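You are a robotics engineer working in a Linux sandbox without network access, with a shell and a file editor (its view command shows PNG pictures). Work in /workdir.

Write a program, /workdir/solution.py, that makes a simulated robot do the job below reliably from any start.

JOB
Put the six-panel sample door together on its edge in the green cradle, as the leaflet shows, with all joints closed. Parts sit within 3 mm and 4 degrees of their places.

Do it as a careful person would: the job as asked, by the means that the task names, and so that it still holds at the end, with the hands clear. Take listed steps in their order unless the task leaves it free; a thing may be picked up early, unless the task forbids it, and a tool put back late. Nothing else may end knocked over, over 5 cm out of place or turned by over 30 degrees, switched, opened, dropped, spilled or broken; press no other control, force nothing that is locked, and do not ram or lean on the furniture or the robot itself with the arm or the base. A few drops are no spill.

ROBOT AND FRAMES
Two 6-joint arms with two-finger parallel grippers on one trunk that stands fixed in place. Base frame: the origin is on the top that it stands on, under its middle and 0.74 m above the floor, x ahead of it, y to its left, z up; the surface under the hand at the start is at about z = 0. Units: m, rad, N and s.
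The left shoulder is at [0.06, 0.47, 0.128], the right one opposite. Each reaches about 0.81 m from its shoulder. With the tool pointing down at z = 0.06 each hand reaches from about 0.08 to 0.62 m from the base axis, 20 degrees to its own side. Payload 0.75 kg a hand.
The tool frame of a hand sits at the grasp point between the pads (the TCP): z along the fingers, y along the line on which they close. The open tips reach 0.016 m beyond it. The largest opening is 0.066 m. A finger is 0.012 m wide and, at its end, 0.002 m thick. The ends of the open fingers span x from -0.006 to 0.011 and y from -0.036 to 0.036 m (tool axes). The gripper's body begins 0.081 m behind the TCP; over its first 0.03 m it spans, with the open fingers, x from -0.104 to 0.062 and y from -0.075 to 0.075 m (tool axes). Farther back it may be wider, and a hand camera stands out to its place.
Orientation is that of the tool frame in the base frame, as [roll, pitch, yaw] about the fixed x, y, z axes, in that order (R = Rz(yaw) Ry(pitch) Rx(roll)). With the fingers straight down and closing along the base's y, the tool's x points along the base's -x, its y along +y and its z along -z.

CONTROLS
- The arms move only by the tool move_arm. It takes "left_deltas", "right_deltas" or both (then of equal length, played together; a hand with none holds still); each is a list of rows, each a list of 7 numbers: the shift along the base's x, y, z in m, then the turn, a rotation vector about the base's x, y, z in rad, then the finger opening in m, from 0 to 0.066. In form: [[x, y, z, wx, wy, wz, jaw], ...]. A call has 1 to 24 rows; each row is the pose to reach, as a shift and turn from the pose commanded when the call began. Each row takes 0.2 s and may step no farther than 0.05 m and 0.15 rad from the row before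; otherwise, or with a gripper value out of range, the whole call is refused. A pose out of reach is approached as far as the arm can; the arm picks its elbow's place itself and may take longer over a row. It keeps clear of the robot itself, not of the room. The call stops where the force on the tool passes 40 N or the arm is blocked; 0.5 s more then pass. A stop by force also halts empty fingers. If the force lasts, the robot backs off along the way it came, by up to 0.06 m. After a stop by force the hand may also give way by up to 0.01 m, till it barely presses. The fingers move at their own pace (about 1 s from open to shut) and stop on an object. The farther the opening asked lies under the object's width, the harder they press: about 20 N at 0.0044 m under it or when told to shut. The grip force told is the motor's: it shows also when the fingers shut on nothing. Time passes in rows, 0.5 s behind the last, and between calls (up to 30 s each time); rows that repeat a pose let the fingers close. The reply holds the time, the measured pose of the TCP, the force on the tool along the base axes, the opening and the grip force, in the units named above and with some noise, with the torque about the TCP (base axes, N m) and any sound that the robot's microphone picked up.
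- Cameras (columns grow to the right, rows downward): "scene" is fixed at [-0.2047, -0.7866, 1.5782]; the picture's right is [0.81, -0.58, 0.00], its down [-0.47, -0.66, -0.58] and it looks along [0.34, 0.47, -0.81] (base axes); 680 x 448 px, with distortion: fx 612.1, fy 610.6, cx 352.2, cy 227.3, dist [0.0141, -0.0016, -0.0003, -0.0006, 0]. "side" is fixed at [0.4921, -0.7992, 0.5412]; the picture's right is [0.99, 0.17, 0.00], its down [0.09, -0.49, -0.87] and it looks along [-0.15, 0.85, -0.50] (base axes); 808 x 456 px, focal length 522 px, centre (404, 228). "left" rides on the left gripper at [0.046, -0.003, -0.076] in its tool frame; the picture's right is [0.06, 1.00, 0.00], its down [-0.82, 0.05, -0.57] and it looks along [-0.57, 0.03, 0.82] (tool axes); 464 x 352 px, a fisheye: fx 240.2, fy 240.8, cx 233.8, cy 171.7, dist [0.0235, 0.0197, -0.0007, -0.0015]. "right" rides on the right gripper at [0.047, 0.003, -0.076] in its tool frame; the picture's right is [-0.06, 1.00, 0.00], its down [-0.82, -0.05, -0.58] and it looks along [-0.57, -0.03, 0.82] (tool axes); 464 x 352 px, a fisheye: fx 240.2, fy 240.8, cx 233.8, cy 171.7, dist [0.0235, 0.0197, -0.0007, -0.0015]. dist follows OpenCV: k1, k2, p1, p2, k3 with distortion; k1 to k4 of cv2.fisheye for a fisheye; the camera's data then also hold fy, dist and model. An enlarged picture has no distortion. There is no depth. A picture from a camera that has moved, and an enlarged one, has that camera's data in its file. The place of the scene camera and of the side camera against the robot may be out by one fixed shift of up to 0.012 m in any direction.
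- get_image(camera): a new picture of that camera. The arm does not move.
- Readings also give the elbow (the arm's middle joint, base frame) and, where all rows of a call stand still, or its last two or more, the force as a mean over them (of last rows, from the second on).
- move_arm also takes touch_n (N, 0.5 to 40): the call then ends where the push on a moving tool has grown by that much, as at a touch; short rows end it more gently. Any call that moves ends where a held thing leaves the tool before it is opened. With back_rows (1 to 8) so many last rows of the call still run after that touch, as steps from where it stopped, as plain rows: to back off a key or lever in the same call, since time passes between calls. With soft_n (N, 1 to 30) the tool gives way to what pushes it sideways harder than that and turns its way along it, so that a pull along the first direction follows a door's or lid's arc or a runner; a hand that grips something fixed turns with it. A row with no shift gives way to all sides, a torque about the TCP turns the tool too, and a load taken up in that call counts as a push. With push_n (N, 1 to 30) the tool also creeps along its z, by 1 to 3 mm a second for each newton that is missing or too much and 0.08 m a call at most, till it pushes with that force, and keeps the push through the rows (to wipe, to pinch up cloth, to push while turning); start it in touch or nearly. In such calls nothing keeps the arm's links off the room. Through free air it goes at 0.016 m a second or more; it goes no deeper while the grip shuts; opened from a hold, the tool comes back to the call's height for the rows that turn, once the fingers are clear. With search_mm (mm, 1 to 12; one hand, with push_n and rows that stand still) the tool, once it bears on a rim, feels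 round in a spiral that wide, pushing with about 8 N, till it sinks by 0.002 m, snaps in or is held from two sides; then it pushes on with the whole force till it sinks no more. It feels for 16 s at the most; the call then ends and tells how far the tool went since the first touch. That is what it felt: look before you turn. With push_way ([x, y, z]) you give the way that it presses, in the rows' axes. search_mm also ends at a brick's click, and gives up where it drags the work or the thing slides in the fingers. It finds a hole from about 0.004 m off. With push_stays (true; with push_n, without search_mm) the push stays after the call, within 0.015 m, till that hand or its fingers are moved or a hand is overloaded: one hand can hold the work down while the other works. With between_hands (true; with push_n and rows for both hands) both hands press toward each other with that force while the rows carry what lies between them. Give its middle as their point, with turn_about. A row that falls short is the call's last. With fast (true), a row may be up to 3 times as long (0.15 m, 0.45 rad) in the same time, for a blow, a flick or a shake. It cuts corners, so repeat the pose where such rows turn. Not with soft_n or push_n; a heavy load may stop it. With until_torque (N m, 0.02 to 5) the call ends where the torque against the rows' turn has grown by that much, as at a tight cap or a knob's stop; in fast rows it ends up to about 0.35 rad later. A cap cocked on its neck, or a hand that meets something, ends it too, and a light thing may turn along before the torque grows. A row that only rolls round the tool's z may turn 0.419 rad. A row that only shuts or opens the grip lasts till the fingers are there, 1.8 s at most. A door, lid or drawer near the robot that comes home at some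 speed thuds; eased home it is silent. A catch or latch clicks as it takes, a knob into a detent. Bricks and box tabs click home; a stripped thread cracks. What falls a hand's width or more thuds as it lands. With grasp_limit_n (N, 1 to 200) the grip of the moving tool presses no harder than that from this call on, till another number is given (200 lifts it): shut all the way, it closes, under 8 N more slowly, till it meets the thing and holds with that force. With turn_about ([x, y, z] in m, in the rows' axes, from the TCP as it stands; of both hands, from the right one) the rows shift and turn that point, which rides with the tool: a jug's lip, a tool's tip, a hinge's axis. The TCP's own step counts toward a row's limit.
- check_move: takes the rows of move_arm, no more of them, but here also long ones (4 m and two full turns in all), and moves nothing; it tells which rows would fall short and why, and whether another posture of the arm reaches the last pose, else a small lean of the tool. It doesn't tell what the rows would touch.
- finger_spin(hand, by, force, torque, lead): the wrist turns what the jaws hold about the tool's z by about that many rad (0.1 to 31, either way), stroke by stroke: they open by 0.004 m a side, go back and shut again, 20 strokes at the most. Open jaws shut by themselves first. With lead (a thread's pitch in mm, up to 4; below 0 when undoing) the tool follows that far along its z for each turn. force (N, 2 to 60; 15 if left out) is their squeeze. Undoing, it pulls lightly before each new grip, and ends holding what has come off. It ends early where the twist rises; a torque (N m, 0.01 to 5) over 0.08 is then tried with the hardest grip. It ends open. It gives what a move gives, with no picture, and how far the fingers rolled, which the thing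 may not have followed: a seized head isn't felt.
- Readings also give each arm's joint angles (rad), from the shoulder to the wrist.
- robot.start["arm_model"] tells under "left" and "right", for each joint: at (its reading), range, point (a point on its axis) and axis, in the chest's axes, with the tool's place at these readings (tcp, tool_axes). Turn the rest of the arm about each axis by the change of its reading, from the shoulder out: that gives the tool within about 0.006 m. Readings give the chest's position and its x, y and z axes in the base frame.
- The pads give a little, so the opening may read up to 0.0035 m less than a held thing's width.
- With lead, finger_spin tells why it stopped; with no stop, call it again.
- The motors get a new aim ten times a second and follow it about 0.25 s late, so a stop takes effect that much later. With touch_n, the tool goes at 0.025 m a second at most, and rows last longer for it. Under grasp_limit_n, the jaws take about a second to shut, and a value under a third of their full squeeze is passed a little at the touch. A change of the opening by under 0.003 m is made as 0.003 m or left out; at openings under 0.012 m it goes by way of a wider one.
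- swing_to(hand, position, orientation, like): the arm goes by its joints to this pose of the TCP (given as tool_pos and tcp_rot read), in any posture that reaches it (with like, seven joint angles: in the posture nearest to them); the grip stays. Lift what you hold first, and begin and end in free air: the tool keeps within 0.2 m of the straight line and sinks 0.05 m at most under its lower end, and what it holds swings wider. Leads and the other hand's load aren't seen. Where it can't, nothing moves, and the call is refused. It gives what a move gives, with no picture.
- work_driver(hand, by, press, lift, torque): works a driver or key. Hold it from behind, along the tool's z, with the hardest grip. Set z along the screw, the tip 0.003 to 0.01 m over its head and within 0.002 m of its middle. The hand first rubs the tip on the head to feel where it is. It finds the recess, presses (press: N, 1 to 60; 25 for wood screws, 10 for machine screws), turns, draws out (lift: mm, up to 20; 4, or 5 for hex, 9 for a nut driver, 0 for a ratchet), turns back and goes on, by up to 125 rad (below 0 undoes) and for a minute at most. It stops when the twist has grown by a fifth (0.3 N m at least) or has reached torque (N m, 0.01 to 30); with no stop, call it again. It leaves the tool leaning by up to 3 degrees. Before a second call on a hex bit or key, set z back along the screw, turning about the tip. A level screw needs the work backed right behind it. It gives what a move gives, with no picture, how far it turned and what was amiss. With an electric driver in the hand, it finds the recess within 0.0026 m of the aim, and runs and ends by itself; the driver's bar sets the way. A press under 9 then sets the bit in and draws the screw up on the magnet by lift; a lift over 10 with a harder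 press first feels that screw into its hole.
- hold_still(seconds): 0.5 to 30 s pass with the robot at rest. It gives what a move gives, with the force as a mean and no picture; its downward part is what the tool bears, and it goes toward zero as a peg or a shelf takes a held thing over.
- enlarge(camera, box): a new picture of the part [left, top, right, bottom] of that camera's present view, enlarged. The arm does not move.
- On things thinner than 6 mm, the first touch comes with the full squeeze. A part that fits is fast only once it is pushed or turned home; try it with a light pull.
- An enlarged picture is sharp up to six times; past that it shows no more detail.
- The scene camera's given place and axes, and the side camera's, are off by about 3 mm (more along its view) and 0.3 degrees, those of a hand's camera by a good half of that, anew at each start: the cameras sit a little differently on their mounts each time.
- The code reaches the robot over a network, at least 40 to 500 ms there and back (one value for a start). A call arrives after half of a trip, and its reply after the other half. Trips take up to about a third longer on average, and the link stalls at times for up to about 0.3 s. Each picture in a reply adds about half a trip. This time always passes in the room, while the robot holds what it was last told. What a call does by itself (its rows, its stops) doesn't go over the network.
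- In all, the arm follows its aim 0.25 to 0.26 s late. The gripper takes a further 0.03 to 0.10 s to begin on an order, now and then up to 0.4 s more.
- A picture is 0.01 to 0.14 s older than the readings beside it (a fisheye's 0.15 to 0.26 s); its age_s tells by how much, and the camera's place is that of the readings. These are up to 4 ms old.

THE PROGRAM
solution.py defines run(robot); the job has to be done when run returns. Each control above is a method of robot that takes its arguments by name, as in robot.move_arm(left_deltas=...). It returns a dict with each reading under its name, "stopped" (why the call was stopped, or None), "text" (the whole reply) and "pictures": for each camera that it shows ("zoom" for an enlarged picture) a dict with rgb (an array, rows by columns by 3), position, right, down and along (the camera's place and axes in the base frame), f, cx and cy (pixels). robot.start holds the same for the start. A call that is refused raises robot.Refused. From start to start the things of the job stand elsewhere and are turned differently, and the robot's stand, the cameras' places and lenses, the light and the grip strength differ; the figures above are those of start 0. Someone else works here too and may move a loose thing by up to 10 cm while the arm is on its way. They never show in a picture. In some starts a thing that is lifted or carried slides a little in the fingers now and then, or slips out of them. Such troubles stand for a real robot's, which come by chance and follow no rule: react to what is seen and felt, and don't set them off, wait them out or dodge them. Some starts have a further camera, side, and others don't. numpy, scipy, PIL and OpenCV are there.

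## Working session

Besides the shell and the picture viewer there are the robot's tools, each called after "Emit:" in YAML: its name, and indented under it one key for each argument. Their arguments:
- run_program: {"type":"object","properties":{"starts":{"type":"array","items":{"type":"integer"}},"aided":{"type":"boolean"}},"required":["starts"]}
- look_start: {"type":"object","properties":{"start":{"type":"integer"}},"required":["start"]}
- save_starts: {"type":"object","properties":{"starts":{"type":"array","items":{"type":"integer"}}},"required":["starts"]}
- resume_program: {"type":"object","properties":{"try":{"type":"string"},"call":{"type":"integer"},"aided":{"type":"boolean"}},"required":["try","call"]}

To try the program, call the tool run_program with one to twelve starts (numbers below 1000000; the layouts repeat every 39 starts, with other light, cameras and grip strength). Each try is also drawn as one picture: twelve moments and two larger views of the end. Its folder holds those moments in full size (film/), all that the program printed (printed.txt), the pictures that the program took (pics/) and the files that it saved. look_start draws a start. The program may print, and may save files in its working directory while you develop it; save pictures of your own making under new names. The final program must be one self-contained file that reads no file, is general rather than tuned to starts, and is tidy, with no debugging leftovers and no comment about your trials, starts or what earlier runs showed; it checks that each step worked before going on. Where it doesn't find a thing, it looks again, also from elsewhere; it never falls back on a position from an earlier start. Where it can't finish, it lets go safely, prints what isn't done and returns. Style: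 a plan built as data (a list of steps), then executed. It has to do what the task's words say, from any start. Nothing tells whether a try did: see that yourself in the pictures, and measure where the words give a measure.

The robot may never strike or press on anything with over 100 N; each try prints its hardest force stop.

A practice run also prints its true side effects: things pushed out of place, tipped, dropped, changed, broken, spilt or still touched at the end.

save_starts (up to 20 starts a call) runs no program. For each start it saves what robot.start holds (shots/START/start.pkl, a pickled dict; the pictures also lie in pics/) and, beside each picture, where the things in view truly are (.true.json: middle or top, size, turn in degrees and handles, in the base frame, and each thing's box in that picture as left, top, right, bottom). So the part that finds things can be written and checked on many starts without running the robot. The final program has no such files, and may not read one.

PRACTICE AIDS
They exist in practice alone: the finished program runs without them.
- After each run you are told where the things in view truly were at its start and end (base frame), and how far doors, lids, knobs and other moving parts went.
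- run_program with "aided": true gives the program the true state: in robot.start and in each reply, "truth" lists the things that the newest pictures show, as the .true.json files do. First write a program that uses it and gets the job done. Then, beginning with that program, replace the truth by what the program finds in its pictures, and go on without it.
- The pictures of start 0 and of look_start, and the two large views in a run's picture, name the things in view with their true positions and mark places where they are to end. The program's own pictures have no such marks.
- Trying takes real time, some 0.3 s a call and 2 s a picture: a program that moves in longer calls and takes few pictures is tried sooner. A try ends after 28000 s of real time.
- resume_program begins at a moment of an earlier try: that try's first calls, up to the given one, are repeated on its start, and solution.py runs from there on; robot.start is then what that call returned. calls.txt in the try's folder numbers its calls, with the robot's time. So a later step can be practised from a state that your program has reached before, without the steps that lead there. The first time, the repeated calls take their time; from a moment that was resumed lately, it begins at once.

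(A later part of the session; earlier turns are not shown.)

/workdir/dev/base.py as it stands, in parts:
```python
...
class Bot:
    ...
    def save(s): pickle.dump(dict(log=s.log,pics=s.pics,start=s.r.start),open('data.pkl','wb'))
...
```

View /tmp/m.png

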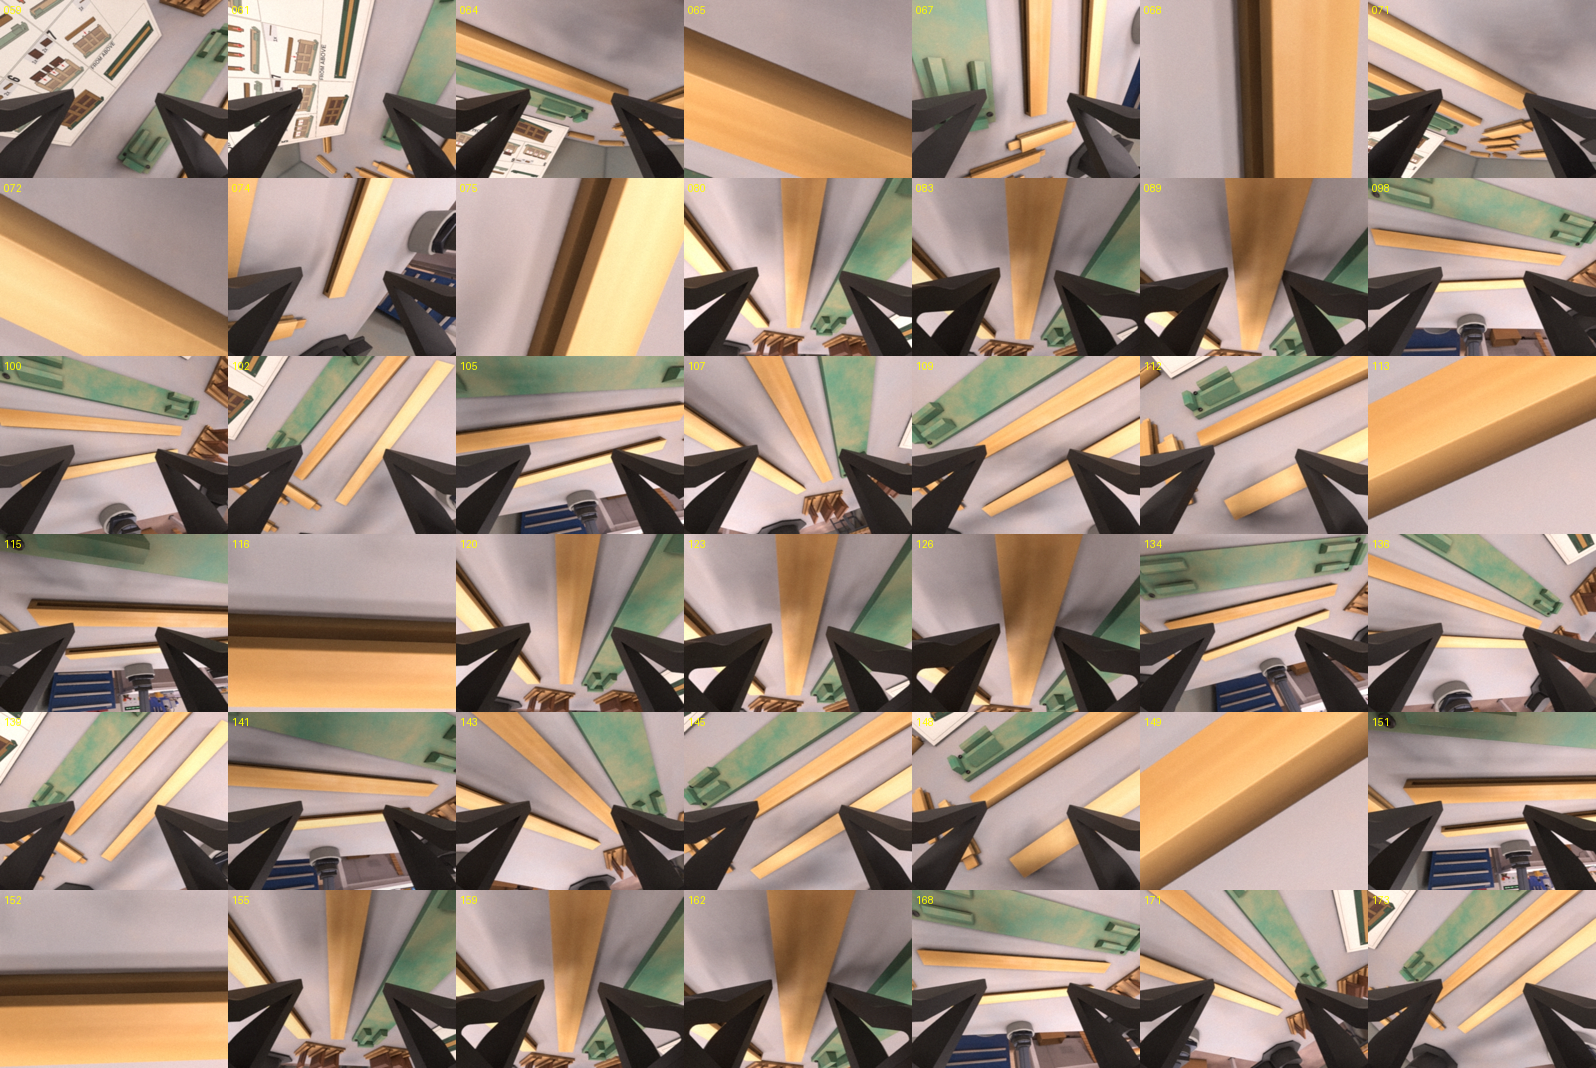

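```bash
cd /workdir && cmp solution.py runs/037_start1034/solution.py && echo same && cat runs/037*/printed.txt | sed -E 's/^[a-z ]+: the [a-z ]+ (has|is) /\1 /' | sort | uniq -c && grep -l dropped runs/037*/printed.txt | wc -l && python - <<'EOF'
from PIL import Image, ImageDraw
import glob
W,H=340,224
M=Image.new('RGB',(W*4,H*3))
for i,d in enumerate(sorted(glob.glob('/workdir/runs/037*'))):
    im=Image.open(sorted(glob.glob(d+'/film/*.png'))[-1]).convert('RGB').resize((W,H)); ImageDraw.Draw(im).text((4,4),d[-4:],fill=(255,255,0)); M.paste(im,(i%4*W,i//4*H))
M.save('/tmp/m.png')
EOF
```

```text
same
     12 The door is together.
     11 has dropped out of the fingers
      3 is not where it was
5
```

View /tmp/m.png

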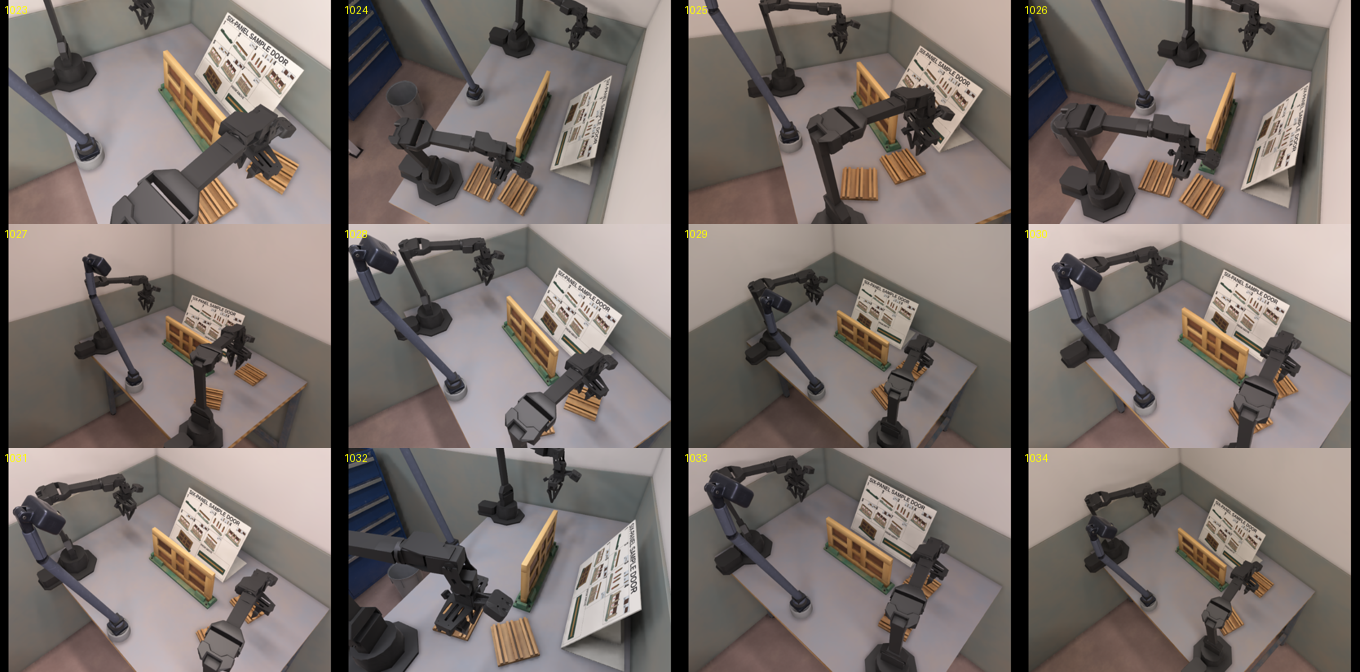

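```bash
cd /workdir && cmp solution.py dev/single_037.py && echo "identical to the file of run 037" && wc -l solution.py && python3 -m py_compile solution.py && echo compiles && grep -nE "open\(|pickle|np\.load|imread|imwrite|truth|\.json" solution.py | head; grep -nE "^(import|from) " solution.py
```

```text
identical to the file of run 037
2760 solution.py
compiles
8:import copy
9:import functools
10:import itertools
11:from dataclasses import dataclass, replace
13:import cv2
14:import numpy as np
15:from scipy.sparse.csgraph import dijkstra
16:from scipy.spatial import ConvexHull
17:from scipy.spatial.transform import Rotation
18:from scipy.special import ndtr
```

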